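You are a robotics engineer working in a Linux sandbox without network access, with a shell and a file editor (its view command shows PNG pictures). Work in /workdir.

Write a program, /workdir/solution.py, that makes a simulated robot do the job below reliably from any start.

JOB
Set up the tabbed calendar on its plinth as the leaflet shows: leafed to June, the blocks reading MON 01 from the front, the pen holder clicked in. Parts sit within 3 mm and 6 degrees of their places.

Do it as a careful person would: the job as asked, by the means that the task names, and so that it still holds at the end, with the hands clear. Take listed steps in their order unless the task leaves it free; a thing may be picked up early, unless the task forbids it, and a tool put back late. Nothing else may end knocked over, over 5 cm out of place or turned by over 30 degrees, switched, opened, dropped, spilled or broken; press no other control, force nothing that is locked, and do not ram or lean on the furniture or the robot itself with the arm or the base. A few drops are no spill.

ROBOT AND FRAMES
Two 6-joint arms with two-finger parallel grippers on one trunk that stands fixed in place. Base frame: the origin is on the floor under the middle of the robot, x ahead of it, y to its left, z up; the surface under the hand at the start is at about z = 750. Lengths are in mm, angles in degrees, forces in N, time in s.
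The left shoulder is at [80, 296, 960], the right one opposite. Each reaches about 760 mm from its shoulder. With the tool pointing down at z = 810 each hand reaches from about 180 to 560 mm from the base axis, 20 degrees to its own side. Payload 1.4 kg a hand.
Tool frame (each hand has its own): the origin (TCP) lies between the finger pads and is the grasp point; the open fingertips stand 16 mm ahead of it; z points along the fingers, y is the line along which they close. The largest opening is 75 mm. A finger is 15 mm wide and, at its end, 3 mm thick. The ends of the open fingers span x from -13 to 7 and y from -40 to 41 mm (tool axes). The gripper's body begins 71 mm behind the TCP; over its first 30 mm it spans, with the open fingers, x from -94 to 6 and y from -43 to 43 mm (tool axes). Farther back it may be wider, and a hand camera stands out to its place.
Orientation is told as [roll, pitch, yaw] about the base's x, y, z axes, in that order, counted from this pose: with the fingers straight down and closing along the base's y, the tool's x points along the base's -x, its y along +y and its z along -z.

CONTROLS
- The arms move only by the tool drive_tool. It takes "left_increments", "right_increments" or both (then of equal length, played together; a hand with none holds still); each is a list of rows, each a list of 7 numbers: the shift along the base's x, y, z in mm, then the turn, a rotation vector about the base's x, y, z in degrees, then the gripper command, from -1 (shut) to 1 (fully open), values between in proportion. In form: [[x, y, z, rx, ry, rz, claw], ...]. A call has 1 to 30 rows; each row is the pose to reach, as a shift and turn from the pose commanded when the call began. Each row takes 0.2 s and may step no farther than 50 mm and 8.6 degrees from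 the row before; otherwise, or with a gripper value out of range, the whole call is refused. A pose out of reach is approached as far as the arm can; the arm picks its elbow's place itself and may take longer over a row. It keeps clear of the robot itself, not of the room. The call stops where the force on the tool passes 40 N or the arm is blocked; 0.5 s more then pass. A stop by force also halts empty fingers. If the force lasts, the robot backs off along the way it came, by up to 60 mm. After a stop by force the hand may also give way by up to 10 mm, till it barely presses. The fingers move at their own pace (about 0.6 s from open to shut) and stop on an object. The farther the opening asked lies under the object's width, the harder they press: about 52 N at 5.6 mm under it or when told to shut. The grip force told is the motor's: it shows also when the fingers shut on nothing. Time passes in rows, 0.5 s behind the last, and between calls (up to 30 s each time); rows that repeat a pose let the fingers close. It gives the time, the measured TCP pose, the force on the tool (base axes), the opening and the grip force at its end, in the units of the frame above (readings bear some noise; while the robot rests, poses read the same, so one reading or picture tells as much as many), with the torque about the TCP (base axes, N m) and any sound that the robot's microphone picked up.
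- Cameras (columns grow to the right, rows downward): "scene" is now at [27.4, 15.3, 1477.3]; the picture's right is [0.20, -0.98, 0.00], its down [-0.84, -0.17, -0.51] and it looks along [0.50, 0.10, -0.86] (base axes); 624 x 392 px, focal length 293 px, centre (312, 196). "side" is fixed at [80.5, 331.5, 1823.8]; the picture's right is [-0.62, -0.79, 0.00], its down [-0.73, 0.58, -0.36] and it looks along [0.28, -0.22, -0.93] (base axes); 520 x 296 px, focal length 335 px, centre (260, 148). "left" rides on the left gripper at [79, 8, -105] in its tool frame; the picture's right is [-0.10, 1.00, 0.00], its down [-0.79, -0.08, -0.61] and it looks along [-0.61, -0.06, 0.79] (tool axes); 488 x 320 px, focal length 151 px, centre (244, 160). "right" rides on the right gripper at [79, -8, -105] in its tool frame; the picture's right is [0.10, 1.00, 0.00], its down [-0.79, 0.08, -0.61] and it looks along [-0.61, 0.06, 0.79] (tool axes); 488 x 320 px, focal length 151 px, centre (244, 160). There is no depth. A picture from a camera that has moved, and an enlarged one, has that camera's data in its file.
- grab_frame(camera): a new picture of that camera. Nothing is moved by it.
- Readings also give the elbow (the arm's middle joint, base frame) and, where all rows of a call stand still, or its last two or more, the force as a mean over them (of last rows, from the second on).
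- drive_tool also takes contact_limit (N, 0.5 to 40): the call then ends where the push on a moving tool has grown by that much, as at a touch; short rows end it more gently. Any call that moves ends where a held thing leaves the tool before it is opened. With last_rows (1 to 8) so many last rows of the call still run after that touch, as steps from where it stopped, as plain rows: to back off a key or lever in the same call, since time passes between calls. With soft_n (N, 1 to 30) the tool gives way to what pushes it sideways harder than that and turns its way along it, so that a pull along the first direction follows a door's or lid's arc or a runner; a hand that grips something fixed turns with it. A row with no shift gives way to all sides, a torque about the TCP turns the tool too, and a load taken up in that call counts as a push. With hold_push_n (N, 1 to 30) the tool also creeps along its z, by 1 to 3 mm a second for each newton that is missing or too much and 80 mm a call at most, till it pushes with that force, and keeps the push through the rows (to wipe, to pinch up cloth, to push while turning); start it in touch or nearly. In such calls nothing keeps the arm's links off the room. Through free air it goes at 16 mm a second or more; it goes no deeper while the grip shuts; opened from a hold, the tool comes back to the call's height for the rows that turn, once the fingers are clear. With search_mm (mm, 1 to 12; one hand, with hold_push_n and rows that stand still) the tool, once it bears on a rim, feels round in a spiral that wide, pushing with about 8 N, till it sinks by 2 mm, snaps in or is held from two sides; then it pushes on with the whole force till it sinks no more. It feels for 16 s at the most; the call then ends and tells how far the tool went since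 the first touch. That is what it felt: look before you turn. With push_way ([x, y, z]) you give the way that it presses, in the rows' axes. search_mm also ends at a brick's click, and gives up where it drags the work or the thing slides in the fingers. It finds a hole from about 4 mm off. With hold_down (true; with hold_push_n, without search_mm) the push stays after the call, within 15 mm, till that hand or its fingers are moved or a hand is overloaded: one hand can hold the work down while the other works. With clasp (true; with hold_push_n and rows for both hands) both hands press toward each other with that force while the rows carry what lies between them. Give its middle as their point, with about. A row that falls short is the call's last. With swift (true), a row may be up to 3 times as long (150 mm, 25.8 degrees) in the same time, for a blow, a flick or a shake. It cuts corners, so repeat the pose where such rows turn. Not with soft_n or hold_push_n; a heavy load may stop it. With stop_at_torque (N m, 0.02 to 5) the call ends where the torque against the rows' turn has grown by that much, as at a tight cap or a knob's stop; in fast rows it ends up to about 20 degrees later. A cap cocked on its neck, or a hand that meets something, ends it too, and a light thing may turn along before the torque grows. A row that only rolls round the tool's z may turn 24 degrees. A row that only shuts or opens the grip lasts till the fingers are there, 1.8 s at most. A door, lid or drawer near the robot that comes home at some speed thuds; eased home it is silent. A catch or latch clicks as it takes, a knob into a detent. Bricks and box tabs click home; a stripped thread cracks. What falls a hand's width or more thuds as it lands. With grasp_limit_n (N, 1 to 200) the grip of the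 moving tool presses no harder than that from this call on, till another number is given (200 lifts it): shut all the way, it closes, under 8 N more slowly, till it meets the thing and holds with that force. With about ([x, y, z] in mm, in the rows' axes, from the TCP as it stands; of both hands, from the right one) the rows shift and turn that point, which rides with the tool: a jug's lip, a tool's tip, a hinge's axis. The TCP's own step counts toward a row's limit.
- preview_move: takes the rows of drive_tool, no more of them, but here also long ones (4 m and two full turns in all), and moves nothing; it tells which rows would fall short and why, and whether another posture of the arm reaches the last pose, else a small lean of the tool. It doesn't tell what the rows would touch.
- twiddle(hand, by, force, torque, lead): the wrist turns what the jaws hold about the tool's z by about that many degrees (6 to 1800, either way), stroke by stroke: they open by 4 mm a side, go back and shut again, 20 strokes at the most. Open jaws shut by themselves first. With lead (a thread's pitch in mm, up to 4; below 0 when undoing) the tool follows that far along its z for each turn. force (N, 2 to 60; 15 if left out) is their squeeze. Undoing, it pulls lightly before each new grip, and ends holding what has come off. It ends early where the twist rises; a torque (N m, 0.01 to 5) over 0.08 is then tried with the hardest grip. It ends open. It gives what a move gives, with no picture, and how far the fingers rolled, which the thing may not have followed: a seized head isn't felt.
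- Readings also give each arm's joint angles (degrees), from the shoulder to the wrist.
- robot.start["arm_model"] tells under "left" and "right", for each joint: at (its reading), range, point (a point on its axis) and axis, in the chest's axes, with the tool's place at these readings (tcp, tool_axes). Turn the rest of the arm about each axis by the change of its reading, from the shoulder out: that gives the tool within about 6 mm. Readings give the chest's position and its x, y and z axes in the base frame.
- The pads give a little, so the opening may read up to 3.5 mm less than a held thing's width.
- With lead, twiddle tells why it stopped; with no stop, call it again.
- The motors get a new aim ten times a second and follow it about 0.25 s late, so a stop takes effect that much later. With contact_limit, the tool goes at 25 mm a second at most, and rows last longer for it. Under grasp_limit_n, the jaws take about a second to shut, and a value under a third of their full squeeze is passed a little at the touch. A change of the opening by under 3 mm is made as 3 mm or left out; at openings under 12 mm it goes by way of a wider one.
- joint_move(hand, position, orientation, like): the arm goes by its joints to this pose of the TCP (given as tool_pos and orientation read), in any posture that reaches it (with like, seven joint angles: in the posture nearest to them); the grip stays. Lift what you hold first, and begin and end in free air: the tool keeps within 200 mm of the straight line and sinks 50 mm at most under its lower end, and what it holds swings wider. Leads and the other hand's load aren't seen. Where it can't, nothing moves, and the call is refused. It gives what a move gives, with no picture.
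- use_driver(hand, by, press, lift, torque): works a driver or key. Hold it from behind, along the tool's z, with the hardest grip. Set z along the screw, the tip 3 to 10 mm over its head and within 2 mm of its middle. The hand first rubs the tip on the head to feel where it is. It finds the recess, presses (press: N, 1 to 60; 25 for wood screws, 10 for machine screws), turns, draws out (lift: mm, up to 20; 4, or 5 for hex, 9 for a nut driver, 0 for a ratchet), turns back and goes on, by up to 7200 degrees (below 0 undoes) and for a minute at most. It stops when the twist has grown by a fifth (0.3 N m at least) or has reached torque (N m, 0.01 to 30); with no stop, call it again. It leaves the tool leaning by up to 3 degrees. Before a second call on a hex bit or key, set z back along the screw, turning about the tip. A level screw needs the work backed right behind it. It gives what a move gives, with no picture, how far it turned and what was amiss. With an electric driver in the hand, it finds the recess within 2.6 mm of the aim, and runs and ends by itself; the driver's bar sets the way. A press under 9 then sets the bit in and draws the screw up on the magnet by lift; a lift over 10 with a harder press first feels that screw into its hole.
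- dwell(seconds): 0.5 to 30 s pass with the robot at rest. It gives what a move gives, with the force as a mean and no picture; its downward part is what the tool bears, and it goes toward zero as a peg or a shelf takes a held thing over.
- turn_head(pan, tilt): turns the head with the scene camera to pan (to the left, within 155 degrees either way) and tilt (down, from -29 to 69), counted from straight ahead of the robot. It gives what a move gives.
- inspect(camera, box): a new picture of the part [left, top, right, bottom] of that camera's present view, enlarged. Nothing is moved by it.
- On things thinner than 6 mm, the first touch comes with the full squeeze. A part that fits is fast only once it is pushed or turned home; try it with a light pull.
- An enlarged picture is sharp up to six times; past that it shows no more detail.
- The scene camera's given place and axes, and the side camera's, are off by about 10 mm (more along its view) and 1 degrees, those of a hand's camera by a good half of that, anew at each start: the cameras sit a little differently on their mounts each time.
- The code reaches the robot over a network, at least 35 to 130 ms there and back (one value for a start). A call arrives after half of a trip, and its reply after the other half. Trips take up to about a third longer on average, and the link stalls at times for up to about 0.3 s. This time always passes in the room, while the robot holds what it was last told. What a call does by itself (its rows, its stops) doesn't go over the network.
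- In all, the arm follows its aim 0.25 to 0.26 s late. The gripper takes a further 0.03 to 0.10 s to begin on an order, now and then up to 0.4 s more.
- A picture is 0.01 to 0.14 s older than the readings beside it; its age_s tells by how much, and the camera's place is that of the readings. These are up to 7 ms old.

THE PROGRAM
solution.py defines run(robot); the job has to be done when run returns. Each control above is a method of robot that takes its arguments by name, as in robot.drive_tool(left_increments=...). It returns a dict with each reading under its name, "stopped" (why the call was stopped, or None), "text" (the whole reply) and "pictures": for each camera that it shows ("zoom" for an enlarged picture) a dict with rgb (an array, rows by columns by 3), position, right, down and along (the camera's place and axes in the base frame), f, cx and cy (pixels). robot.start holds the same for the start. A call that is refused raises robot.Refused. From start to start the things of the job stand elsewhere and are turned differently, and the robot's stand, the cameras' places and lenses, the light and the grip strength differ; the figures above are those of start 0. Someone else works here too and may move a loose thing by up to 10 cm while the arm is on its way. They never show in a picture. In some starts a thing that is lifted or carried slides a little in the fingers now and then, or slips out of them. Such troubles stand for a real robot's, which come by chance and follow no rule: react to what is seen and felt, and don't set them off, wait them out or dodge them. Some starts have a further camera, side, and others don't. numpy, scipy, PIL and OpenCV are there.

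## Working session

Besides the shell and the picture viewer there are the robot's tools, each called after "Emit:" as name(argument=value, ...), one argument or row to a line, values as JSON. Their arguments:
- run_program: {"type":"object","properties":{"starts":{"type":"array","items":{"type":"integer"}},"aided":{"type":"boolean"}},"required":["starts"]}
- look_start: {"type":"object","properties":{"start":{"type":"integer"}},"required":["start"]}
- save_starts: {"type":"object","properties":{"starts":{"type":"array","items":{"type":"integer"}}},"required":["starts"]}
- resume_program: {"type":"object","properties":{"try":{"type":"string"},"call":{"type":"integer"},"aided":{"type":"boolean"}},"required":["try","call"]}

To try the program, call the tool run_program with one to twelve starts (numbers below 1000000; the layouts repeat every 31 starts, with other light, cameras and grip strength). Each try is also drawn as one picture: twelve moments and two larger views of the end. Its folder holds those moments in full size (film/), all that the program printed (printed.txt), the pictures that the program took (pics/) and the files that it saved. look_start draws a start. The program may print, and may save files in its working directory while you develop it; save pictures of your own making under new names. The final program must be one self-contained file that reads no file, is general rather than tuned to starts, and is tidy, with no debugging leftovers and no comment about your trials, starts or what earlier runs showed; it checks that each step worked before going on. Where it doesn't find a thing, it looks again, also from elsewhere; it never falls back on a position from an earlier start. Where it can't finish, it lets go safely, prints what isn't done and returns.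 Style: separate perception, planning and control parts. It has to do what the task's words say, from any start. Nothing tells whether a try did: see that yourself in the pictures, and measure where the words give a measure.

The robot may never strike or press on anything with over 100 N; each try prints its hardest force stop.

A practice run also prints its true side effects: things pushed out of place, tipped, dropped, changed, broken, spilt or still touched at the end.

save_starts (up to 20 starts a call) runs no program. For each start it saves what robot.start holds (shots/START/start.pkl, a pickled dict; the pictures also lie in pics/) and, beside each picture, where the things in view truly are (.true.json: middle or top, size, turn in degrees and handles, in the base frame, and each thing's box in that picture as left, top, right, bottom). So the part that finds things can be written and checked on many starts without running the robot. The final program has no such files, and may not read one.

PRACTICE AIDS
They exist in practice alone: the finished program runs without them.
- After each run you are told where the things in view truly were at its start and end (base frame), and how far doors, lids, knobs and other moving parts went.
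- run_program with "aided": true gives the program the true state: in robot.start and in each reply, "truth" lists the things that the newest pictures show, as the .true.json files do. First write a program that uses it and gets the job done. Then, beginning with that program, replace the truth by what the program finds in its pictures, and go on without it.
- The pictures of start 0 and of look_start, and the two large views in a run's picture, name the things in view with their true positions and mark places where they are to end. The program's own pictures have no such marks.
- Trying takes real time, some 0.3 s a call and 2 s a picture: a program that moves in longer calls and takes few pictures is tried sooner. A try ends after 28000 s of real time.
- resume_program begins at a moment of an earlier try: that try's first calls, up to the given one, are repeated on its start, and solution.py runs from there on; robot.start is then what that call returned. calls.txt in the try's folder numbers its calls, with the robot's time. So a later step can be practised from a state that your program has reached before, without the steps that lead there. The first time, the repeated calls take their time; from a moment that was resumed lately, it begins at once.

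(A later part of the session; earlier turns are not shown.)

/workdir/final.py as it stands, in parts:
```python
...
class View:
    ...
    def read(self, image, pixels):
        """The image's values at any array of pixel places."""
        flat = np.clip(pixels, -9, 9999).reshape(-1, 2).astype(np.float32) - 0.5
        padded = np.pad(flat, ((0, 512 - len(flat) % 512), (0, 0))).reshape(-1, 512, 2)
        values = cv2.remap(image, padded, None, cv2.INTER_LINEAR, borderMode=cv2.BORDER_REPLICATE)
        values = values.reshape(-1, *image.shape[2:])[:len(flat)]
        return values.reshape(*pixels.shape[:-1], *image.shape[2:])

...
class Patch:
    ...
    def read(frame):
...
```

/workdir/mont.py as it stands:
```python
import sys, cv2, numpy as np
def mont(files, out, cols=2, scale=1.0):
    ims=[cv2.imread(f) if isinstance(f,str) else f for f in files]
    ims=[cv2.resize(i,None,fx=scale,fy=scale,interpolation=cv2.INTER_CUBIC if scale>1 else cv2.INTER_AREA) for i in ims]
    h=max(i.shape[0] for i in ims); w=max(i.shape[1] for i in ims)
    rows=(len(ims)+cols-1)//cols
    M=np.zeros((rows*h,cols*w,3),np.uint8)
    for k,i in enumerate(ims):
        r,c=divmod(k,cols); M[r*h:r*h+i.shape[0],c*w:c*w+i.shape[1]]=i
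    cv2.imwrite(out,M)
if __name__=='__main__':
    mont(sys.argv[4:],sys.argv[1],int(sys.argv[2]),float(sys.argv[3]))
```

View /tmp/m.png

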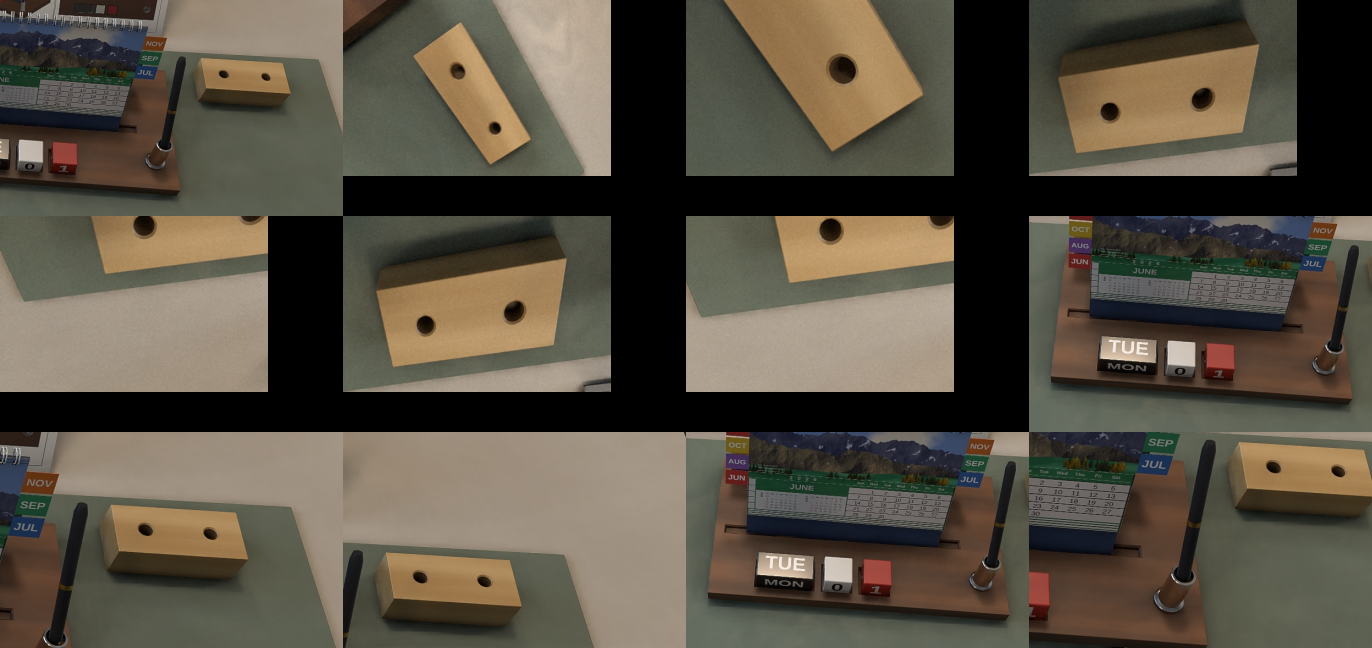

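```bash
cd /workdir && P=runs/120_start2017/pics; python3 mont.py /tmp/m.png 3 0.8 $P/{486,490,491,494,500,510}_zoom.png; awk '$1>=418 && $1<=470{printf "%s:%s:%s ",$1,$2,substr($4,1,1)}' runs/120_start2017/calls.txt; echo; sed -n 122,135p src/survey.py; sed -n 162,231p src/survey.py
```

```text
418:516.2:d 419:517.2:d 420:518.2:d 421:519.2:d 422:520.0:d 423:520.8:d 424:521.8:d 425:524.6:d 426:524.7:i 427:524.8:i 428:524.9:i 429:525.0:i 430:525.1:i 431:527.7:i 432:528.8:d 433:531.2:d 434:531.3:i 435:531.4:i 436:532.4:d 437:533.6:d 438:534.4:d 439:535.4:d 440:537.2:d 441:537.3:i 442:539.7:d 443:540.5:d 444:541.3:d 445:541.4:i 446:541.8:i 447:543.1:d 448:543.9:d 449:544.0:i 450:545.2:d 451:546.0:d 452:547.8:d 453:548.6:d 454:550.4:d 455:550.5:i 456:551.3:d 457:554.3:d 458:555.1:d 459:556.1:d 460:557.0:d 461:558.9:d 462:561.5:d 463:561.6:i 464:561.8:i 465:562.1:i 466:562.4:i 467:562.5:i 468:562.8:i 469:562.9:i 470:569.0:d 
    def candidates(self, camera, name, guess, doubt, rough):
        """A view of where a loose part may be, and the poses to try: near a rough guess, the best ones of each stance."""
        size, count = PART_SIZES[name].max(), 20 if name in ROD_SIZES else 10
        view = self.view_of(camera, name, EDGES[name], guess, doubt + rough * size / 4)
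        if not rough:
            return view, [guess]
        pixel, reach = view.project(transform(guess, EDGES[name].middle)), 11 + size / 6
        starts = [self.resting_at(view, pixel, name, stance) for stance in STANCES[name]]
        yaws = np.arange(0, 90 if np.ptp(PART_SIZES[name]) == 0 else 180, 7.5)
        return view, [sweep_poses(view, model, frame, reach / 3, (-3, 0, 3))[0] for start in starts for model in LOOSE_EDGES[name]
                      for frame in sweep_poses(view, model, start, reach, yaws, count)[:2]]

    # ---- one thing near a guess ----

    def sight_base(self, camera, base):
        """The pose of the rack or the plinth as this camera sees it, or None."""
        guess = self.layout[base]
        model = FINE_PLINTH_EDGES if base == "plinth" else EDGES[base]
        return camera.sight(model, guess, camera.doubt_at(place_of(guess)), 0.5, self.blockers(base, camera))

    def sight_socketed(self, camera, name, base, frame):
        """The pose of the holder or the pen in the rack or on the plinth, which has this pose; or None."""
        place, sunk, play = SOCKETS[name, base]
        guess = frame @ place
        return camera.sight(EDGES[name].above(guess, guess[2, 3] + sunk), guess, play, 0.5)

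    def sight_rod(self, camera, name, guess, rough=False):
        """The pose of the holder or the pen where it is in no hole, or None."""
        doubt = 2 * camera.doubt_at(place_of(guess)) + [2, 2, 0, 1, 1, 3]
        view, guesses = self.candidates(camera, name, guess, doubt, rough)
        fit = max((locate(view, *LOOSE_EDGES[name], each, doubt) for each in guesses), key=lambda each: each.count * each.support ** 2)
        return fit.frame if fit.count > 16 and fit.support > 0.45 + 0.15 * rough else None

    # ---- one thing, wherever it is ----

    def guesses(self, camera, name):
        """Poses at which to look for a thing, each with whether it is a rough one."""
        if name in self.layout.poses and (name not in ROD_SIZES or name in self.layout.bases and not self.layout.socket_of(name)):
            yield self.layout[name], False
        if name in self.earlier and camera is self.head:
            yield from ((guess, True) for guess in self.changes(name))
        if name in PATCHES:
            yield from ((guess, True) for guess in self.spots(camera, name))

    def find(self, name, camera):
        """Looks for a thing where it was, then all over the desk. Tells whether it was found."""
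        if name == "calendar" and self.landmarks is not None:
            return self.find_by_print(camera)
        if name in ROD_SIZES and self.find_socketed(name, camera):
            return True
        sight = self.sight_block if name in BLOCK_SIZES else self.sight_rod if name in ROD_SIZES else self.sight_large
        for guess, rough in self.guesses(camera, name):
            frame = sight(camera, name, guess, rough)
            if frame is not None:
                near_by = camera is not self.head and name in BLOCK_SIZES and self.layout.base_under(frame) == "plinth"
                self.layout.note(name, self.seated_pose(camera, name, frame) if near_by else frame)
                return True
        return False

    def seated_pose(self, camera, name, frame):
        """A block's pose on the plinth, freed of the errors of the hand that saw it."""
        seen = self.sight_base(camera, "plinth")
        if seen is None:
            return frame
        seated = slid_along_sight(frame, camera.pose, SEATS[name][2, 3] - (inverse(seen) @ frame)[2, 3])
        return self.layout["plinth"] @ inverse(seen) @ seated

    def sits_askew(self, camera, name):
        """Whether a hand's near view shows a block leaning on the rim of its pocket; the head tells that poorly."""
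        block, plinth = self.sight_block(camera, name, self.layout[name]), self.sight_base(camera, "plinth")
        return block is not None and plinth is not None and corner_rise(name, inverse(plinth) @ block) > 3.5

    def find_socketed(self, name, camera):
        for base in sorted(("rack", "plinth"), key=lambda each: each != self.layout.bases.get(name, "rack")):
            if camera is self.head:
                seen = self.layout[base] if self.find(base, camera) else None
            else:
                seen = self.sight_base(camera, base) if base in self.layout.poses else None
            frame = None if seen is None else self.sight_socketed(camera, name, base, seen)
            if frame is not None:
                self.layout.note(name, self.layout[base] @ inverse(seen) @ frame)
                return True
        return False
```

View /tmp/m.png

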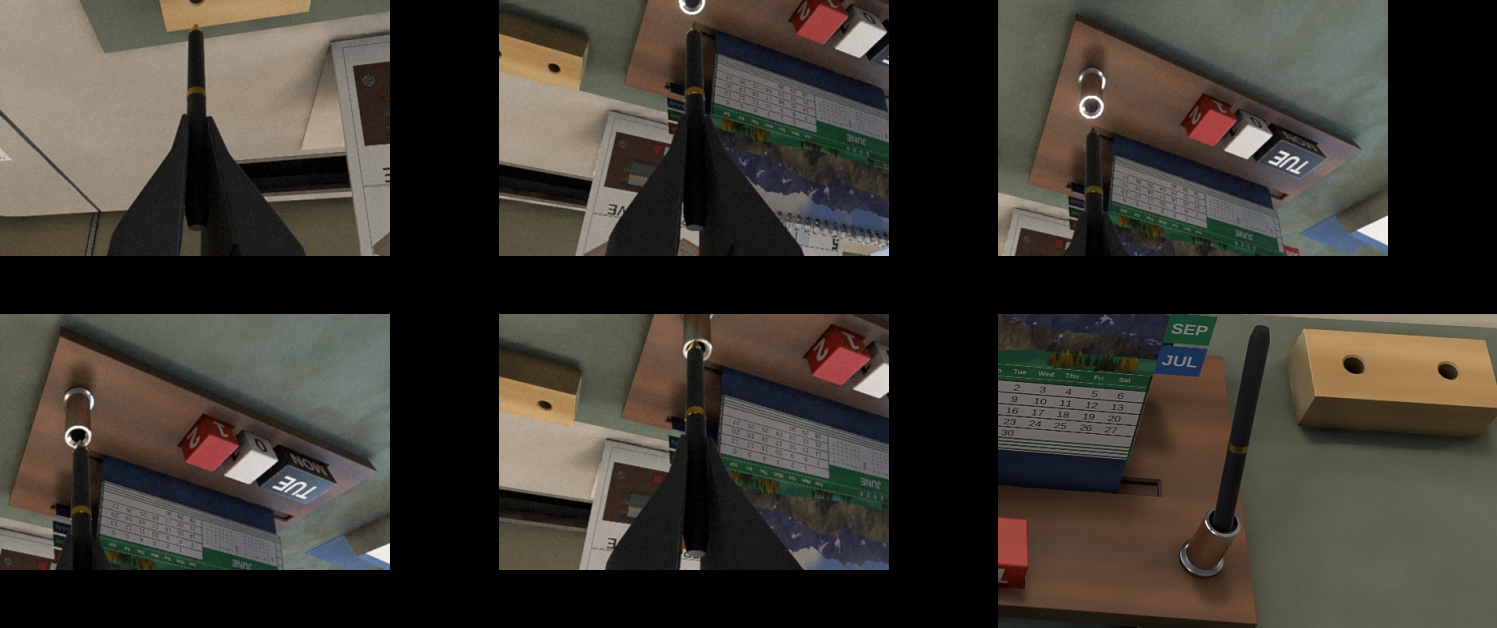

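```bash
cd /workdir && sed -n 17,52p src/plans.py; awk '/^def has_fallen/,/^def plan_bedding/' src/plans.py; awk '/^def sits_in_seat/,0' src/plans.py; grep -n "SOCKETS\|BORE_DEPTH\|ROD_SIZES =\|PEN_\|\"pen\"" src/parts.py; grep -n "def measure_grip" -A14 src/eyes.py; grep -n "    def sight" -A16 src/eyes.py
```

```text
    def note(self, name, frame):
        """Notes a thing's pose; what stands on it moves along."""
        riders = {each: frame @ inverse(self[name]) @ self[each] for each, base in self.bases.items() if base == name}
        self.poses[name] = frame
        self.put(name, frame, *SHAPES[name])
        if name in SEATS:
            self.bases[name] = self.base_under(frame)
        elif name == "calendar" and tilt_of(frame) > 45:
            self.bases[name] = "plinth"
            self.add(name, frame @ BACK_BOARD, BACK_BOARD_BOX)
        elif name == "calendar":
            self.bases[name] = "pad"
        for each, moved in riders.items():
            self.note(each, moved)

    def note_taken(self, name):
        self.remove(name)
        self.bases.pop(name, None)

    def base_under(self, frame):
        for base in {"plinth", "rack"} & self.poses.keys():
            if (np.abs(place_of(inverse(self[base]) @ frame)) < np.subtract(SHAPES[base][0][1], 5))[:2].all():
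                return base
        return "pad"

    def socket_of(self, name):
        """The rack or the plinth, if this is a rod that stands in its hole there; else None."""
        base = self.bases.get(name)
        if (name, base) not in SOCKETS:
            return None
        local = inverse(self[base] @ SOCKETS[name, base][0]) @ self[name]
        return base if length(local[:2, 3]) < 5 and tilt_of(local) < 15 else None

    def on_plinth(self, name):
        """A thing's pose in the plinth's frame."""
        return inverse(self["plinth"]) @ self[name]
def has_fallen(name, frame):
    return name in ROD_SIZES and tilt_of(frame) > 45


def upright_rod_grips(name):
    turns = [ry(tilt) @ TOOL_DOWN for tilt in (0, -8, -15, -22, -30, -37, -45, 15, 30, 45)]
    return [pose(each, {"holder": 33, "pen": 92}[name] * Z - each @ [-4, 0, 4]) for each in turns]


def fallen_rod_grips(name):
    """Grips whose fingertips stop just short of what the rod lies on. The holder is also taken by its ends."""
    heights, depth = {"holder": ((33, 45), 7.5), "pen": ((85, 115, 45), 3.0)}[name]
    grips = [tip_at(ry(side * tilt) @ TOOL_DOWN, height * Z - side * (depth - 8 * abs(np.cos(np.radians(tilt)))) * X)
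             for height in heights for tilt in (50, 60, 75, 90, 110, 130) for side in (-1, 1)]
    return grips + [tip_at(axes_from(X, side * Z), 28 * Z + depth * X) for side in (-1, 1) if name == "holder"]


def plan_rod_move(layout, arms, name):
    """The next move of the holder or the pen. An upright hand sees and holds them best.

    A fallen holder is stood up on the pad first. Where no one grip does for both ends, a rod is laid down anew.
    """
    def usable(frame, holds, least=0.0):
        """For each hold that will do, its best twists with their merits."""
        twists = [pose(turn(angle * frame[:3, 2])) for angle in range(0, 360, 15)]
        merits = {(arm, k): np.array([grip_merit(arm, name, twisted(frame, twist), grips[k], spare) for twist in twists])
                  for arm, k in holds}
        return {hold: [(twists[i], each[i]) for i in np.argsort(-each)[:6] if each[i] > least]
                for hold, each in merits.items() if each.max() > least}

    def moves_to(base, frame):
        options = []
        for (arm, k), ends in usable(frame, start).items():
            twist, first = start[arm, k][0]
            for last, second in ends:
                move = Move(name, arm, grips[k], twist, spare, base, inverse(layout[base]) @ twisted(frame, last))
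                options.append((min(first, second, 0.4) + tilt_of(move.end @ move.grip) / 150, move))
        return [move for _, move in sorted(options, key=lambda each: -each[0])]

    fallen = has_fallen(name, layout[name])
    grips, spare = (fallen_rod_grips(name), 13) if fallen else (upright_rod_grips(name), 24)
    every = list(itertools.product(arms, range(len(grips))))
    start = usable(layout[name], every)
    stand = next(resting_poses(layout, name, [np.eye(4)]), None) if fallen and name == "holder" else None
    base, goal = ("plinth", layout.seat(name)) if stand is None else ("pad", stand)
    for move in moves_to(base, goal):
        plugged = (name, base) == ("holder", "plinth")
        move.dips = list(plan_dips(layout, move.arm, name, move.end, move.grip)) if plugged else []
        if move.dips or not plugged:
            return move
    ends = usable(goal, every, 0.25) if fallen and start else {}
    stops = [(max(each[0][1] for each in found.values()), stop) for stop in resting_poses(layout, name, STANCES[name][:1])
             if (found := usable(stop, ends))]
    return next((move for _, stop in sorted(stops, key=lambda each: -each[0]) for move in moves_to("pad", stop)), None)


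def plan_bedding(layout, arms):
def sits_in_seat(name, frame):
    """Whether a part, given in the plinth's frame, is where it belongs. The pen leans as it will."""
    shift, angle = {"holder": (5, 3.5), "pen": (6, 9)}.get(name, (3.2, 6.5))
    turned = length(rotvec_of(frame)) if name in BLOCK_SIZES else tilt_of(frame)
    return length(place_of(frame) - place_of(SEATS[name])) < shift and turned < angle
43:          "pen": [([-5, -5, 0], [5, 5, 134])],
46:PEG_RADIUS, PEG_LENGTH, BORE_DEPTH = 5.0, 10.0, 40.0
48:ROD_SIZES = {"holder": np.array([18.0, 18, 56]), "pen": np.array([10.0, 10, 134])}
53:         "holder": offset(*HOLE - PEG_LENGTH * Z), "pen": offset(*HOLE + 6 * Z)}
56:SOCKETS = {("holder", "rack"): (offset(-28, 0, 24), 10, (1, 1, 0.7, 0.7, 0.7, 0.1)),
58:           ("pen", "rack"): (offset(30, 0, 5), 36, (1, 1, 0.7, 2, 2, 0.1)),
59:           ("pen", "plinth"): (SEATS["pen"], 50, (0.8, 0.8, 0.5, 3, 3, 0.1))}
64:           "pen": [pose(ry(90), [-67, 0, 5]), pose(ry(-90), [67, 0, 5])]}
314:EDGES = {"plinth": plinth_edges(14), "calendar": calendar_edges(0), "holder": holder_edges(), "pen": pen_edges(),
319:LOOSE_EDGES = {"holder": [bare_holder_edges()], "pen": [EDGES["pen"]],
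91:    def measure_grip(self, model, grip, proof):
92-        """The hand's pose in the frame of the part that it holds, or None. proof is the support that a slip needs."""
93-        held, slipped = (0.4, 0.5, 2, 0.3, 0.7, 0.3), (4, 0.6, 5, 0.6, 6, 0.6)
94-        view = self.look_for(model, self.hand.pose @ inverse(grip), slipped)
95-        view.camera = self.mount
96-        for doubt, least in ((held, 0.62), (slipped, proof)):
97-            fit = locate(view, model, inverse(grip), doubt)
98-            if fit.support > least:
99-                return inverse(fit.frame)
100-        return None
101-
102-    def look(self, points=None, margin=6):
103-        view = super().look(points, margin)
104-        tool = self.hand.pose
105-        for side in (1, -1):
54:    def sight(self, model, guess, doubt, least, hidden=(), fewest=16):
55-        """The pose of a part near the guessed one, or None if too small a share or too few of its pieces show."""
56-        fit = locate(self.look_for(model, guess, doubt, hidden), model, guess, doubt, least + 0.1)
57-        return fit.frame if fit.support >= least and fit.count >= fewest else None
58-
59-
60-class HandCamera(Camera):
61-    """The camera on a hand. Its place on the hand is measured on the outline of the fingers."""
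62-
63-    def __init__(self, hand):
64-        self.link, self.name, self.hand = hand.link, hand.name, hand
65-        self.lens = self.link.robot.start["pictures"][self.name]
66-        self.mount = inverse(hand.motor_pose()) @ given_camera(self.lens)
67-
68-    @property
69-    def pose(self):
70-        return self.hand.pose @ self.mount
```

```bash
cd /workdir && ./rs
```

```text
(no output)
```

Emit:
run_program(
  starts=[2017],
  aided=true,
)

```text
start 2017: the program ran to its end; ended at 617 s after 534 calls; force stops 0; side effects: none; picture: runs/121_start2017/film.png
truly, at the start (base frame, mm): calendar plinth middle [470.0, -62.0, 764.0], turned 98.0 degrees; date cube middle [318.0, -32.0, 770.0], turned -13.0 degrees; tabbed calendar middle [426.0, 247.0, 794.0], turned -90.0 degrees; weekday block middle [365.0, -364.0, 770.0], turned -82.0 degrees; date cube middle [289.0, -281.0, 770.0], turned 43.0 degrees; desk pen middle [534.0, -383.0, 827.0], turned -90.0 degrees; pen holder middle [535.0, -325.0, 807.0], turned -90.0 degrees; desk pad middle [433.0, -53.0, 752.0], turned -90.0 degrees; back board middle [415.0, 246.0, 792.0], turned to -0.0 degrees (shut 0.0, open 28.0); tabbed january leaf middle [435.0, 245.0, 798.0], turned to -0.0 degrees (shut 0.0, open 329.0); tabbed march leaf middle [435.0, 245.0, 798.0], turned to -0.0 degrees (shut 0.0, open 329.0); tabbed may leaf middle [436.0, 245.0, 797.0], turned to -0.0 degrees (shut 0.0, open 329.0); tabbed july leaf middle [436.0, 245.0, 797.0], turned to -0.0 degrees (shut 0.0, open 329.0); tabbed september leaf middle [436.0, 245.0, 796.0], turned to -0.0 degrees (shut 0.0, open 329.0); tabbed november leaf middle [437.0, 245.0, 796.0], turned to -0.0 degrees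 (shut 0.0, open 329.0); tabbed february leaf middle [435.0, 249.0, 798.0], turned to -0.0 degrees (shut 0.0, open 329.0)
truly, at the end (base frame, mm): calendar plinth middle [456.0, -91.0, 764.0], turned -90.0 degrees; date cube middle [394.0, -70.0, 782.0], turned -90.0 degrees; tabbed calendar middle [468.0, -74.0, 855.0], turned -90.0 degrees; weekday block middle [393.0, -12.0, 782.0], turned -90.0 degrees; date cube middle [394.0, -110.0, 782.0], turned -90.0 degrees; desk pen middle [404.0, -226.0, 846.0], turned -65.0 degrees; pen holder middle [404.0, -226.0, 791.0], turned 91.0 degrees; memo block middle [442.0, 248.0, 773.0], turned -95.0 degrees; pen middle [440.0, -710.0, 755.0], turned -10.0 degrees; drilled block middle [534.0, -353.0, 772.0], turned -90.0 degrees; pen middle [400.0, -755.0, 755.0], turned 5.0 degrees; highlighter middle [420.0, -805.0, 759.0], turned -4.0 degrees
truly, parts that move: back board turns from 0 (shut) to 28 (open) degrees: -0 at the start, -0 to 28 on the way, 28 at the end; tabbed january leaf turns from 0 (shut) to 329 (open) degrees: -0 at the start, -0 to 329.4 on the way, 329.2 at the end; tabbed march leaf turns from 0 (shut) to 329 (open) degrees: -0 at the start, -0 to 329.4 on the way, 329.2 at the end; tabbed may leaf turns from 0 (shut) to 329 (open) degrees: -0 at the start, -0 to 329.2 on the way, 329.2 at the end; tabbed july leaf turns from 0 (shut) to 329 (open) degrees: -0 at the start, -0 to -0 on the way, -0 at the end; tabbed september leaf turns from 0 (shut) to 329 (open) degrees: -0 at the start, -0 to -0 on the way, -0 at the end; tabbed november leaf turns from 0 (shut) to 329 (open) degrees: -0 at the start, -0 to -0 on the way, -0 at the end; tabbed february leaf turns from 0 (shut) to 329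 (open) degrees: -0 at the start, -0 to 329.4 on the way, 329.2 at the end
Trouble: the pen holder did not sink into its hole.
Trouble: the desk pen missed its holder.
The calendar is set up.
```

```bash
cd /workdir && awk '/holder_is_upright True/,/is_seated_pen True/' runs/121_start2017/log.txt | grep -v "sight_large\|sight_socketed" | sed -E 's/ +/ /g; s/cale\[.*(pen\[)/\1/; s/cale\[.*//' | cut -c1-190; echo; grep -c "pen missed" runs/1[01]*/log.txt | grep -v ':0' | tr '\n' ' '; grep -n "def pen_edges" -A16 src/parts.py;  grep -n "def locate" -A34 src/vision.py
```

```text
## holder_is_upright True [ 0.7 0.3 -0. ] m5 call 456 t 553.0 cube[ 1.7 0.4 -0.3] 0/0 
## is_seated_pen False [156.3 132.2 -18.8 1.3 1.4 0.5] call 459 t 553.0 cube[ 1.7 0.4 -0.3] 0/0 
 [148] sight_base 0.97 44 [-0.9 -2.1 -2.2 -0.3 0. 0.2] wk 0.91
 [150] measure_grip 0.72 36 [ 0.1 -0.2 -1.1 0.1 0.4 -0. ] wk 0.7
 [151] measure_grip 0.57 26 [ 0.1 0.2 0.2 0.2 0.4 -0. ] wk 0.49
 [152] measure_grip 0.82 35 [-2.2 0.3 8.5 0.5 3. -0.1] wk 0.79
 [153] sight_plinth_past_pen 0.82 202 [-1.2 0.2 -2.1 -0.1 -0.2 0.4] wk 0.79
 [154] sight_plinth_past_pen 0.64 153 [ 0.7 -1.2 0.1 0. 0.1 -0.2] wk 0.62
## hover pen right true-believed [ 4.9 -6.9 5.8] tilt 3 0 toolz [-0.1 0.3 -0.9] grip [-10. -1.2 5.9 0.6 -3.4 -0. ] call 487
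 [155] measure_grip 0.88 38 [-0. -0. 0.1 0.2 -0. -0.1] wk 0.84
## TROUBLE seat_pen the desk pen missed its holder call 492 t 585.9 [0.0, 8.7]
## is_seated_pen False [156.4 132.2 -18.8 1.3 1.4 0.5] call 497 t 589.9 cube[ 1.7 0.4 -0.3] 0/0 
 [159] measure_grip 0.72 31 [-0.2 -0.1 0.4 -0. 0.1 0. ] wk 0.67
 [160] sight_plinth_past_pen 0.69 171 [-0.7 0. -1.8 -0.1 -0.2 0.4] wk 0.67
 [161] sight_plinth_past_pen 0.61 142 [-0.2 -0.1 -0.2 -0. 0.1 -0.1] wk 0.59
## hover pen right true-believed [ 3.6 -8. 7.1] tilt 3 0 toolz [-0.1 0.3 -0.9] grip [-10.5 -1.5 6.3 0.8 -3.5 -0. ] call 507
 [162] measure_grip 0.82 36 [-0.1 0.1 0.1 0.1 -0. -0. ] wk 0.79
## seat_pen None call 516 t 610.2 
## is_seated_pen True [ 1.3 0.5 0.2 -0.7 -0.7 0. ] call 520 t 612.8 cube[ 1.7 0.4 -0.3] 0/0 pen[0.4 1.3 0. ] 25/2 hold[0.4 1.3 0. ] -179/0

runs/107_start119/log.txt:1 284:def pen_edges():
285-    """The dark barrel, with its golden point and band."""
286-    edges = Edges(10).tube(12, 59, 4.8, DARKER).tube(66, 126, 5, DARKER).ring(134, 3.3, DARKER, facing=Z - X, count=8)
287-    for height, radius, side in ((10.5, 4.7, -Z), (60, 5.1, Z), (65, 5.1, -Z)):
288-        edges.ring(height, radius, GOLD_TINT, facing=X, side=side, count=12)
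289-    return edges.add(Edges(5).tube(-3.3, 10.5, 0.7, chroma(GOLD_TINT), taper=-3.9), np.eye(4))
290-
291-
292-# Tool frame. The outline of the finger on the +y side, with y counted from its pad.
293-FINGER_INNER = np.array([[-10.3, 0.8, 13.8], [-18.0, 0.8, 5.8], [-24.5, 0.8, -3.2],
294-                         [-31.6, 0.8, -15.2], [-39.3, 0.8, -27.2], [-43.0, 0.8, -33.2]])
295-FINGER_OUTER = np.array([[4.4, 2.5, 14.8], [4.4, 4.0, 6.8], [4.3, 5.9, -3.2], [4.6, 7.5, -13.2],
296-                         [4.9, 11.5, -23.2], [4.8, 15.8, -33.2], [4.7, 20.1, -43.2]])
297-FINGER_HULL = np.array([[5, 0, 16], [-11, 0, 16], [5, 3, 16], [5, 8, -13], [5, 28, -60],
298-                        [5, 0, -60], [-25, 0, -3], [-60, 0, -58], [-60, 28, -60]], float)
299-FINGERTIP = np.array([-3.0, 0, 16])
300-
356:def locate(view, model, guess, doubt, enough=0.7):
357-    """The model's pose in one picture; searches widely if the nearest fit is not good enough."""
358-    def worth(fit):
359-        return fit.count * fit.support - 0.5 * np.square(difference(fit.frame, guess) / doubt).sum()
360-
361-    def refined(start):
362-        if model.prints is None:
363-            return max((fit_pose([(view, model)], guess, doubt, reaches, start) for reaches in ((4, 2.5, 1.5, 1), (1.5, 1.5, 1))), key=worth)
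364-        start = fit_pose([(view, model.prints)], guess, doubt, (18, 12, 6, 3), start).frame
365-        return fit_pose([(view, model), (view, model.prints)], guess, doubt, (2, 1.5, 1), start)
366-
367-    best = refined(guess)
368-    for seed in range(4):
369-        if best.support >= enough + 0.1 * (seed == 0):
370-            break
371-        best = max(best, refined(search_pose(view, model, guess, doubt, length(model.ends.std((0, 1))), seed)), key=worth)
372-    return best
373-
374-
375-class Landmarks:
376-    """The striking spots of a flat print, by which it is found again wherever it shows."""
377-
378-    def __init__(self, view, frame, box):
379-        """Takes them from a view of the print, which lies in the plane z = 0 of this frame, within this box."""
380-        pixels, looks = self.spots_in(view)
381-        eye, rays = transform(inverse(frame), view.eye), view.rays(pixels) @ frame[:3, :3]
382-        points = eye - rays * eye[2] / rays[:, 2:]
383-        inside = ((points > box[0]) & (points < box[1])).all(1)
384-        self.points, self.looks = points[inside] * [1, 1, 0], looks[inside]
385-
386-    @staticmethod
387-    def spots_in(view):
388-        spots, looks = cv2.SIFT_create(contrastThreshold=0.012).detectAndCompute(np.uint8(view.rgb), view.free)
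389-        return np.reshape([spot.pt for spot in spots], (-1, 2)) + 0.5, looks if spots else np.zeros((0, 128))
390-
```

```bash
cd /workdir && cat > /tmp/a.py <<'E'
import re,glob,numpy as np
np.set_printoptions(precision=1,suppress=True,linewidth=200)
n=0;E=[]
for f in sorted(glob.glob('/workdir/runs/*/log.txt')):
    if int(f.split('/')[3][:3])<85: continue
    L=open(f).read().split('\n');
    for i,l in enumerate(L):
        m=re.match(r'## hover pen \w+ true-believed \[([^\]]*)\] tilt (\S+) .*grip \[([^\]]*)\]',l)
        if m:
            n+=1;e=np.array(m[1].split(),float);g=np.array(m[3].split(),float)
            k=i-1;s=[]
            while not L[k].startswith('##') and k>0:
                if 'measure_grip' in L[k]: s.insert(0,L[k].split()[2])
                k-=1
            k=i+1;t=[]
            while k<len(L) and not L[k].startswith('##'):
                if 'measure_grip' in L[k]: t.append(L[k].split()[2])
                k+=1
            if np.linalg.norm(e)>4.5 or np.linalg.norm(g[:3])>4 or len(t)>1 or len(s)>2: print(f.split('/')[3],e,m[2],g,s,t,L[k][3:10] if k<len(L) else '')
            else: E.append([np.linalg.norm(e),*map(float,s[-1:]+t)])
print(n,np.percentile([e for e in E if len(e)==3],[0,10,50,90,100],axis=0).T.round(2).tolist())
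E
python3 /tmp/a.py; ls runs/121_start2017/dbg_15*; python3 mont.py /tmp/m.png 2 0.8 runs/121_start2017/dbg_15[16]*
```

```text
086_start29 [-1.   1.2 -1.5] 0 [ 0.1  0.3 -3.7 -0.1 -0.6  0. ] ['0.81', '0.7'] ['0.62', '0.68'] seat_pe
087_start100 [ 0.2 -4.3  0.8] 1 [-7.7 -0.1  2.3  0.1 -1.4 -0. ] ['0.74', '0.46', '0.74'] ['0.62', '0.77'] seat_pe
087_start101 [ 1.7  2.2 -0.2] 2 [ 1.4 -0.  -1.6  0.2  0.7 -0. ] ['0.72', '0.69'] ['0.44', '0.59'] seat_pe
087_start102 [-2.6 -4.2  3.3] 1 [-1.2 -0.1 -1.5  0.  -1.1  0. ] ['0.75', '0.83'] ['0.75'] seat_pe
087_start93 [ 1.5 -4.5  0.7] 2 [-6.5  0.2  0.5 -0.3 -2.2  0. ] ['0.81', '0.57', '0.67'] ['0.67'] seat_pe
087_start94 [-1.8 -1.8 -1.4] 1 [ 1.3 -0.  -3.8  0.2  1.2  0. ] ['0.72', '0.72'] ['0.45', '0.51'] seat_pe
087_start95 [ 1.7 -6.7  3.7] 2 [-7.9 -0.2  1.8  0.  -2.6 -0. ] ['0.77', '0.59', '0.75'] ['0.7'] seat_pe
087_start96 [ 0.3 -2.1 -3.1] 0 [-0.4  0.7 -2.   0.1  0.  -0. ] ['0.81', '0.73'] ['0.5', '0.64'] seat_pe
087_start98 [-0.7 -0.3 -2.5] 1 [ 1.9  0.2 -1.7  0.1  1.1  0. ] ['0.73', '0.69'] ['0.43', '0.61'] seat_pe
092_start103 [-0.3  0.1 -0.8] 0 [-0.8  0.4 -3.5 -0.1 -0.8  0. ] ['0.67', '0.76'] ['0.62', '0.69'] seat_pe
092_start105 [-0.1 -0.6 -3.4] 1 [ 1.6 -0.1 -4.   0.6  1.4  0. ] ['0.68', '0.7'] ['0.4', '0.52'] seat_pe
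092_start106 [ 1.1  2.2 -0.1] 1 [ 1.  -0.  -0.5  0.1  1.1  0. ] ['0.71', '0.66'] ['0.52', '0.63'] TROUBLE
092_start106 [ 0.6 -0.9 -7.6] 3 [ 6.1  0.2 -7.4 -0.   4.7 -0. ] ['0.7'] ['0.71'] TROUBLE
092_start106 [ 0.5 -0.5 -8.5] 2 [ 6.3  0.3 -7.7 -0.1  4.9 -0. ] ['0.7'] ['0.57', '0.57'] seat_pe
092_start108 [ 1.5 -6.4  3.8] 2 [-8.8 -0.3  2.   0.3 -3.7 -0. ] ['0.71', '0.6', '0.69'] ['0.71'] seat_pe
092_start109 [ 4. -6.  5.] 2 [-7.8 -0.8  5.   0.5 -3.4 -0. ] ['0.72', '0.62', '0.71'] ['0.76'] seat_pe
092_start110 [ 2.  -5.4  3.2] 2 [-9.5 -0.6  1.1  0.1 -3.7 -0. ] ['0.73', '0.55', '0.7'] ['0.83'] seat_pe
102_start107 [-1.3  1.2 -1.3] 1 [-2.3  0.1 -4.4  0.1 -0.4  0. ] ['0.4', '0.83', '0.68'] ['0.57', '0.57'] seat_pe
102_start111 [-1.  -2.  -1.7] 0 [-1.5 -0.  -2.2  0.1 -1.4 -0. ] ['0.69', '0.64'] ['0.62', '0.62'] seat_pe
102_start112 [ 1.9  0.3 -2. ] 0 [-0.9  0.2 -1.3 -0.1 -0.1  0. ] ['0.88', '0.88'] ['0.61', '0.64'] seat_pe
102_start113 [ 0.8  0.6 -1.9] 1 [-0.   0.1 -2.8 -0.1 -0.3  0. ] ['0.79', '0.73'] ['0.62', '0.69'] seat_pe
102_start114 [ 0.1  0.1 -2.3] 0 [-0.9  0.2 -2.7  0.  -0.9 -0. ] ['0.69', '0.68'] ['0.57', '0.65'] seat_pe
102_start115 [-0.1 -1.6 -0.2] 1 [-1.5  0.3 -0.5 -0.1 -1.1  0. ] ['0.82', '0.72'] ['0.57', '0.64'] seat_pe
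102_start117 [ 1.3 -1.4 -0.1] 1 [-1.2 -0.   0.   0.2 -2.1 -0. ] ['0.62', '0.87', '0.86'] ['0.67'] seat_pe
102_start119 [-4.3 -1.8  1.8] 1 [-0.7 -0.1 -4.4 -0.2 -0.2  0. ] ['0.8', '0.77'] ['0.51', '0.56'] seat_pe
102_start121 [-2.3  0.9 -2.2] 0 [-0.2  0.1 -1.9 -0.2 -0.5  0. ] ['0.79', '0.66'] ['0.57', '0.57'] seat_pe
104_start118 [ 1.  -3.1  1.1] 1 [-4.5 -0.6  3.   0.1 -1.2 -0. ] ['0.88', '0.54', '0.63'] ['0.62', '0.66'] seat_pe
105_start116 [ 4.3 -4.   4.1] 3 [-8.2 -0.5  3.1  0.3 -2.3 -0. ] ['0.77', '0.52', '0.63'] ['0.69'] seat_pe
106_start119 [ 1.2 -1.1  0.7] 1 [-1.  -0.2  0.8 -0.1 -0.8  0. ] ['0.77', '0.76'] ['0.56', '0.58'] seat_pe
107_start119 [ 1.5 -1.  -2.4] 1 [-1.4 -0.2 -4.5 -0.  -0.7  0. ] ['0.79', '0.75'] ['0.45', '0.63'] TROUBLE
107_start119 [-0.2  1.1 -1.3] 1 [ 1.7 -0.  -0.4 -0.4  2.6  0. ] ['0.56', '0.84', '0.79'] ['0.53', '0.78'] seat_pe
108_start122 [  2.7 -12.6   6. ] 6 [-14.7  -0.3   5.    0.3  -7.   -0. ] ['0.71', '0.5', '0.79'] ['0.76'] seat_pe
108_start124 [ 2.5 -8.   5.8] 3 [-11.4  -1.1   4.9   0.5  -4.2  -0. ] ['0.87', '0.55', '0.83'] ['0.82'] seat_pe
108_start125 [-3.3 -0.6  0.2] 1 [-0.8 -0.  -2.7  0.  -0.3  0. ] ['0.67', '0.64'] ['0.47', '0.57', '0.47', '0.5'] seat_pe
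108_start126 [ 3.5 -7.5  7.2] 4 [-11.1  -1.    4.4   0.4  -3.9  -0. ] ['0.81', '0.56', '0.84'] ['0.76'] seat_pe
108_start127 [-0.9  0.   1.5] 1 [-1.4  0.1 -0.6  0.4 -1.7 -0. ] ['0.54', '0.83', '0.88'] ['0.45', '0.62', '0.52', '0.7'] seat_pe
108_start128 [ 0.9  0.3 -0.7] 0 [-1.4  0.3 -4.   0.  -1.4  0. ] ['0.75', '0.72'] ['0.62', '0.65', '0.6', '0.67'] seat_pe
108_start129 [-0.2 -1.2 -2.3] 0 [ 0.7 -0.  -3.7  0.2  0.7  0. ] ['0.72', '0.71'] ['0.47', '0.56', '0.42', '0.53'] seat_pe
108_start130 [-0.3 -1.4 -1.4] 1 [-0.3 -0.1 -3.6  0.1 -0.7  0. ] ['0.85', '0.67'] ['0.57', '0.62', '0.55', '0.6'] seat_pe
108_start131 [ 4.3 -4.4  5.2] 2 [-11.5  -1.    5.3   0.5  -2.3  -0. ] ['0.61', '0.88', '0.61', '0.74'] ['0.62', '0.78'] seat_pe
108_start132 [-0.2 -0.   0.6] 1 [ 0.6 -0.  -0.4 -0.   0.9  0. ] ['0.67', '0.78'] ['0.54', '0.58', '0.48', '0.57'] seat_pe
108_start133 [-0.8 -0.8 -1.8] 1 [-0.2  0.3 -2.8 -0.  -1.6  0. ] ['0.62', '0.79', '0.67'] ['0.64'] seat_pe
108_start134 [-0.7 -5.6  2.9] 2 [-7.9 -0.2  3.5  0.1 -2.5 -0. ] ['0.72', '0.58', '0.79'] ['0.66'] seat_pe
110_start136 [0.9 0.1 0.5] 1 [-0.6  0.   0.2  0.1 -0.6  0. ] ['0.67', '0.64'] ['0.53', '0.53', '0.53', '0.52'] seat_pe
110_start137 [ 1.3 -1.3 -0.2] 1 [ 0.8 -0.1 -0.6  0.1  0.8 -0. ] ['0.7', '0.71'] ['0.43', '0.54', '0.49', '0.48'] seat_pe
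110_start138 [ 0.   0.5 -1.6] 0 [-0.9  0.4 -0.2  0.  -0.3  0. ] ['0.92', '0.82'] ['0.62', '0.68', '0.6', '0.66'] seat_pe
110_start140 [ 2.7 -7.8  6.5] 3 [-7.3 -0.8  5.4  0.4 -3.1 -0. ] ['0.64', '0.6', '0.81'] ['0.7'] seat_pe
110_start141 [ 1.3  2.1 -1.9] 0 [-0.7  0.3 -3.1 -0.  -0.8  0. ] ['0.78', '0.74'] ['0.58', '0.65', '0.6', '0.61'] seat_pe
110_start142 [2.4 0.4 0.2] 1 [-2.2 -0.   0.1  0.1 -1.4  0. ] ['0.81', '0.84'] ['0.56', '0.59', '0.6', '0.63'] seat_pe
110_start143 [-1.  -1.9 -0.5] 1 [-7.8 -0.3  0.4 -0.  -1.6  0. ] ['0.33', '0.88', '0.87'] ['0.66'] seat_pe
110_start145 [-1.  -4.3 -1. ] 0 [-4.  -0.7 -4.1  0.3 -0.9 -0. ] ['0.78', '0.52', '0.64'] ['0.63'] seat_pe
110_start146 [ 0.6 -3.6  2.8] 2 [-2.9 -0.   2.7 -0.  -2.5  0. ] ['0.53', '0.85', '0.52', '0.79'] ['0.67'] seat_pe
111_start125 [-1.5 -1.8  4.4] 1 [-1.9 -0.3 -0.8  0.  -1.2  0. ] ['0.74', '0.72'] ['0.55', '0.61', '0.57', '0.54'] seat_pe
111_start131 [ 0.4 -5.2  3.5] 1 [-10.9   0.1   4.4  -0.   -1.5   0. ] ['0.51', '0.83', '0.59', '0.71'] ['0.7'] seat_pe
111_start143 [ 2.4  1.3 -2.4] 1 [-1.  -0.2 -0.8 -0.  -0.8  0. ] ['0.82', '0.79'] ['0.62', '0.7', '0.62'] seat_pe
111_start146 [-0.8  0.5 -2.8] 0 [-0.3  0.4 -6.3 -0.1 -0.8  0. ] ['0.77', '0.71'] ['0.56', '0.71', '0.57', '0.61'] seat_pe
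113_start634 [-0.2  0.9 -0.4] 1 [ 0.2  0.  -3.3 -0.1 -1.   0. ] ['0.83', '0.7'] ['0.57', '0.7', '0.59', '0.66'] seat_pe
121_start2017 [ 4.9 -6.9  5.8] 3 [-10.   -1.2   5.9   0.6  -3.4  -0. ] ['0.72', '0.57', '0.82'] ['0.88'] TROUBLE
121_start2017 [ 3.6 -8.   7.1] 3 [-10.5  -1.5   6.3   0.8  -3.5  -0. ] ['0.72'] ['0.82'] seat_pe
68 [[1.4, 1.92, 2.72, 3.44, 3.99], [0.67, 0.69, 0.73, 0.8, 0.9], [0.62, 0.63, 0.67, 0.74, 0.75]]
runs/121_start2017/dbg_156_trouble_right.jpg
runs/121_start2017/dbg_157_trouble_head.jpg
```

View /tmp/m.png

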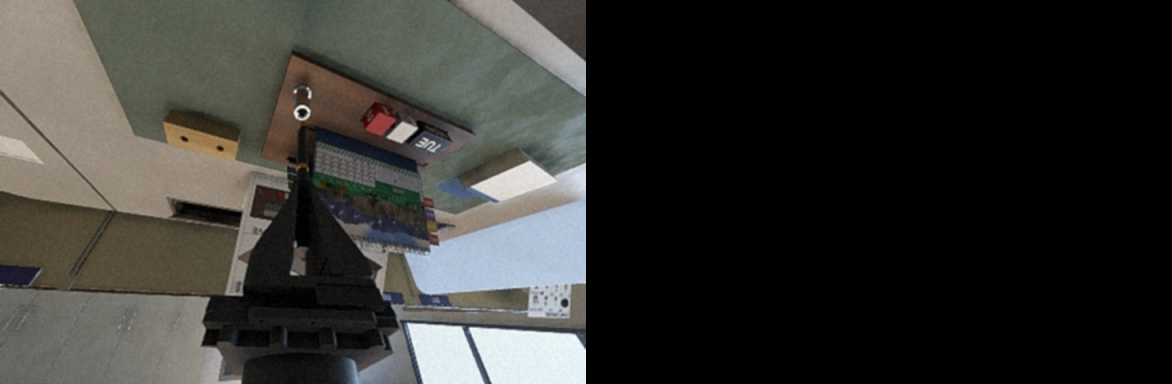

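```bash
cd /workdir && sed -n 27,53p src/eyes.py; sed -n 102,108p src/eyes.py; grep -n "def add" -A10 src/vision.py; grep -n "^def fit_pose" -A34 src/vision.py
```

```text
    def scale_at(self, point):
        return View(self.lens, self.pose).scale_at(point)

    def doubt_at(self, point):
        """How far off a thing at this point may seem: three shifts and three turns."""
        return np.array([1, 1, 0.3, 0.1, 0.1, 0.4])

    def look(self, points=None, margin=6):
        """A new view; with points, one enlarged on them."""
        camera, box = self.pose, None
        if points is not None:
            whole = View(self.lens, camera)
            pixels = whole.project(points)
            low, high = (np.clip(corner, 0, whole.size) for corner in (pixels.min(0) - margin, pixels.max(0) + margin))
            half = np.maximum(high - low, whole.size / 6) / 2
            middle = np.clip((low + high) / 2, half, whole.size - half)
            box = np.r_[middle - half, middle + half] if (2 * half < 0.9 * whole.size).all() else None
        return View(self.link.picture(self.name, box), camera)

    def look_for(self, model, guess, doubt, hidden=()):
        """A view of where a part may be. hidden lists the bodies that block the view, by their corners."""
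        corners = transform(guess, model.ends[:, 0])
        view = self.look(corners, 4 + 2 * max(doubt[:3]) * self.scale_at(corners.mean(0)))
        for points in hidden:
            view.hide(points)
        return view

    def look(self, points=None, margin=6):
        view = super().look(points, margin)
        tool = self.hand.pose
        for side in (1, -1):
            view.hide(transform(tool, finger_points(FINGER_HULL, side, self.hand.opening)), 2)
        view.hide(transform(tool, box_corners([-60, -50, -90], [14, 50, -56])), 2)
        return view
135:    def add(self, other, frame):
136-        table = other.table.copy()
137-        table[:, :5] = table[:, :5] @ frame[:3, :3].T
138-        table[:, :2] += frame[:3, 3]
139-        self.table = np.r_[self.table, table]
140-        return self
141-
142-    def above(self, frame, height):
143-        """The pieces that lie above this height when the part has this pose."""
144-        edges = Edges(self.piece)
145-        edges.table = self.table[transform(frame, self.ends.mean(1))[:, 2] > height]
273:def fit_pose(sources, guess, doubt, reaches, start):
274-    """Moves a part from its guessed pose onto what is found of it. A source is a view and a model.
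275-
276-    doubt tells how far the guess may be off: three shifts and three turns, in the outer axes.
277-    """
278-    prior = np.diag(1 / np.square(np.asarray(doubt, float)))
279-    frame = start
280-    for reach in reaches:
281-        found = [(find_prints if isinstance(model, Prints) else find_edges)(view, model, frame, reach)
282-                 for view, model in sources]
283-        local = [transform(inverse(frame), each[0]) for each in found]
284-        for _ in range(4):
285-            normal, pull, near, slopes = prior.copy(), prior @ difference(guess, frame), [], []
286-            for (view, _), points, (_, pixels, normals, clear) in zip(sources, local, found):
287-                points = transform(frame, points)
288-                depth = np.maximum((points - view.eye) @ view.camera[:3, 2], 20)
289-                at = view.project(points)
290-                lean = -((at - view.centre) * normals).sum(-1, keepdims=True) / view.focal
291-                slope = np.c_[normals, lean] @ view.camera[:3, :3].T * (view.focal / depth)[:, None]
292-                slope = np.c_[slope, np.radians(np.cross(points - frame[:3, 3], slope))]
293-                miss = ((pixels - at) * normals).sum(-1)
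294-                noise = np.hypot(0.5, 0.15 * view.focal / depth)
295-                width = np.maximum(noise, 0.3 * reach * view.focal / depth)
296-                weight = clear / (1 + (miss / width) ** 2) ** 2 / noise ** 2
297-                normal += slope.T @ (slope * weight[:, None])
298-                pull += slope.T @ (miss * weight)
299-                near.append((np.abs(miss) < 1.6 * noise) * np.minimum(2 * clear, 1))
300-                slopes.append(slope[:, :3])
301-            frame = nudged(frame, np.linalg.solve(normal, pull))
302-    return Fit(frame, np.concatenate(near), np.concatenate(slopes))
303-
304-
305-def rank_poses(view, model, frames, blur):
306-    """A score for each of many similar poses: how well the model's edges lie on edges there."""
307-    frames = np.asarray(frames)
```

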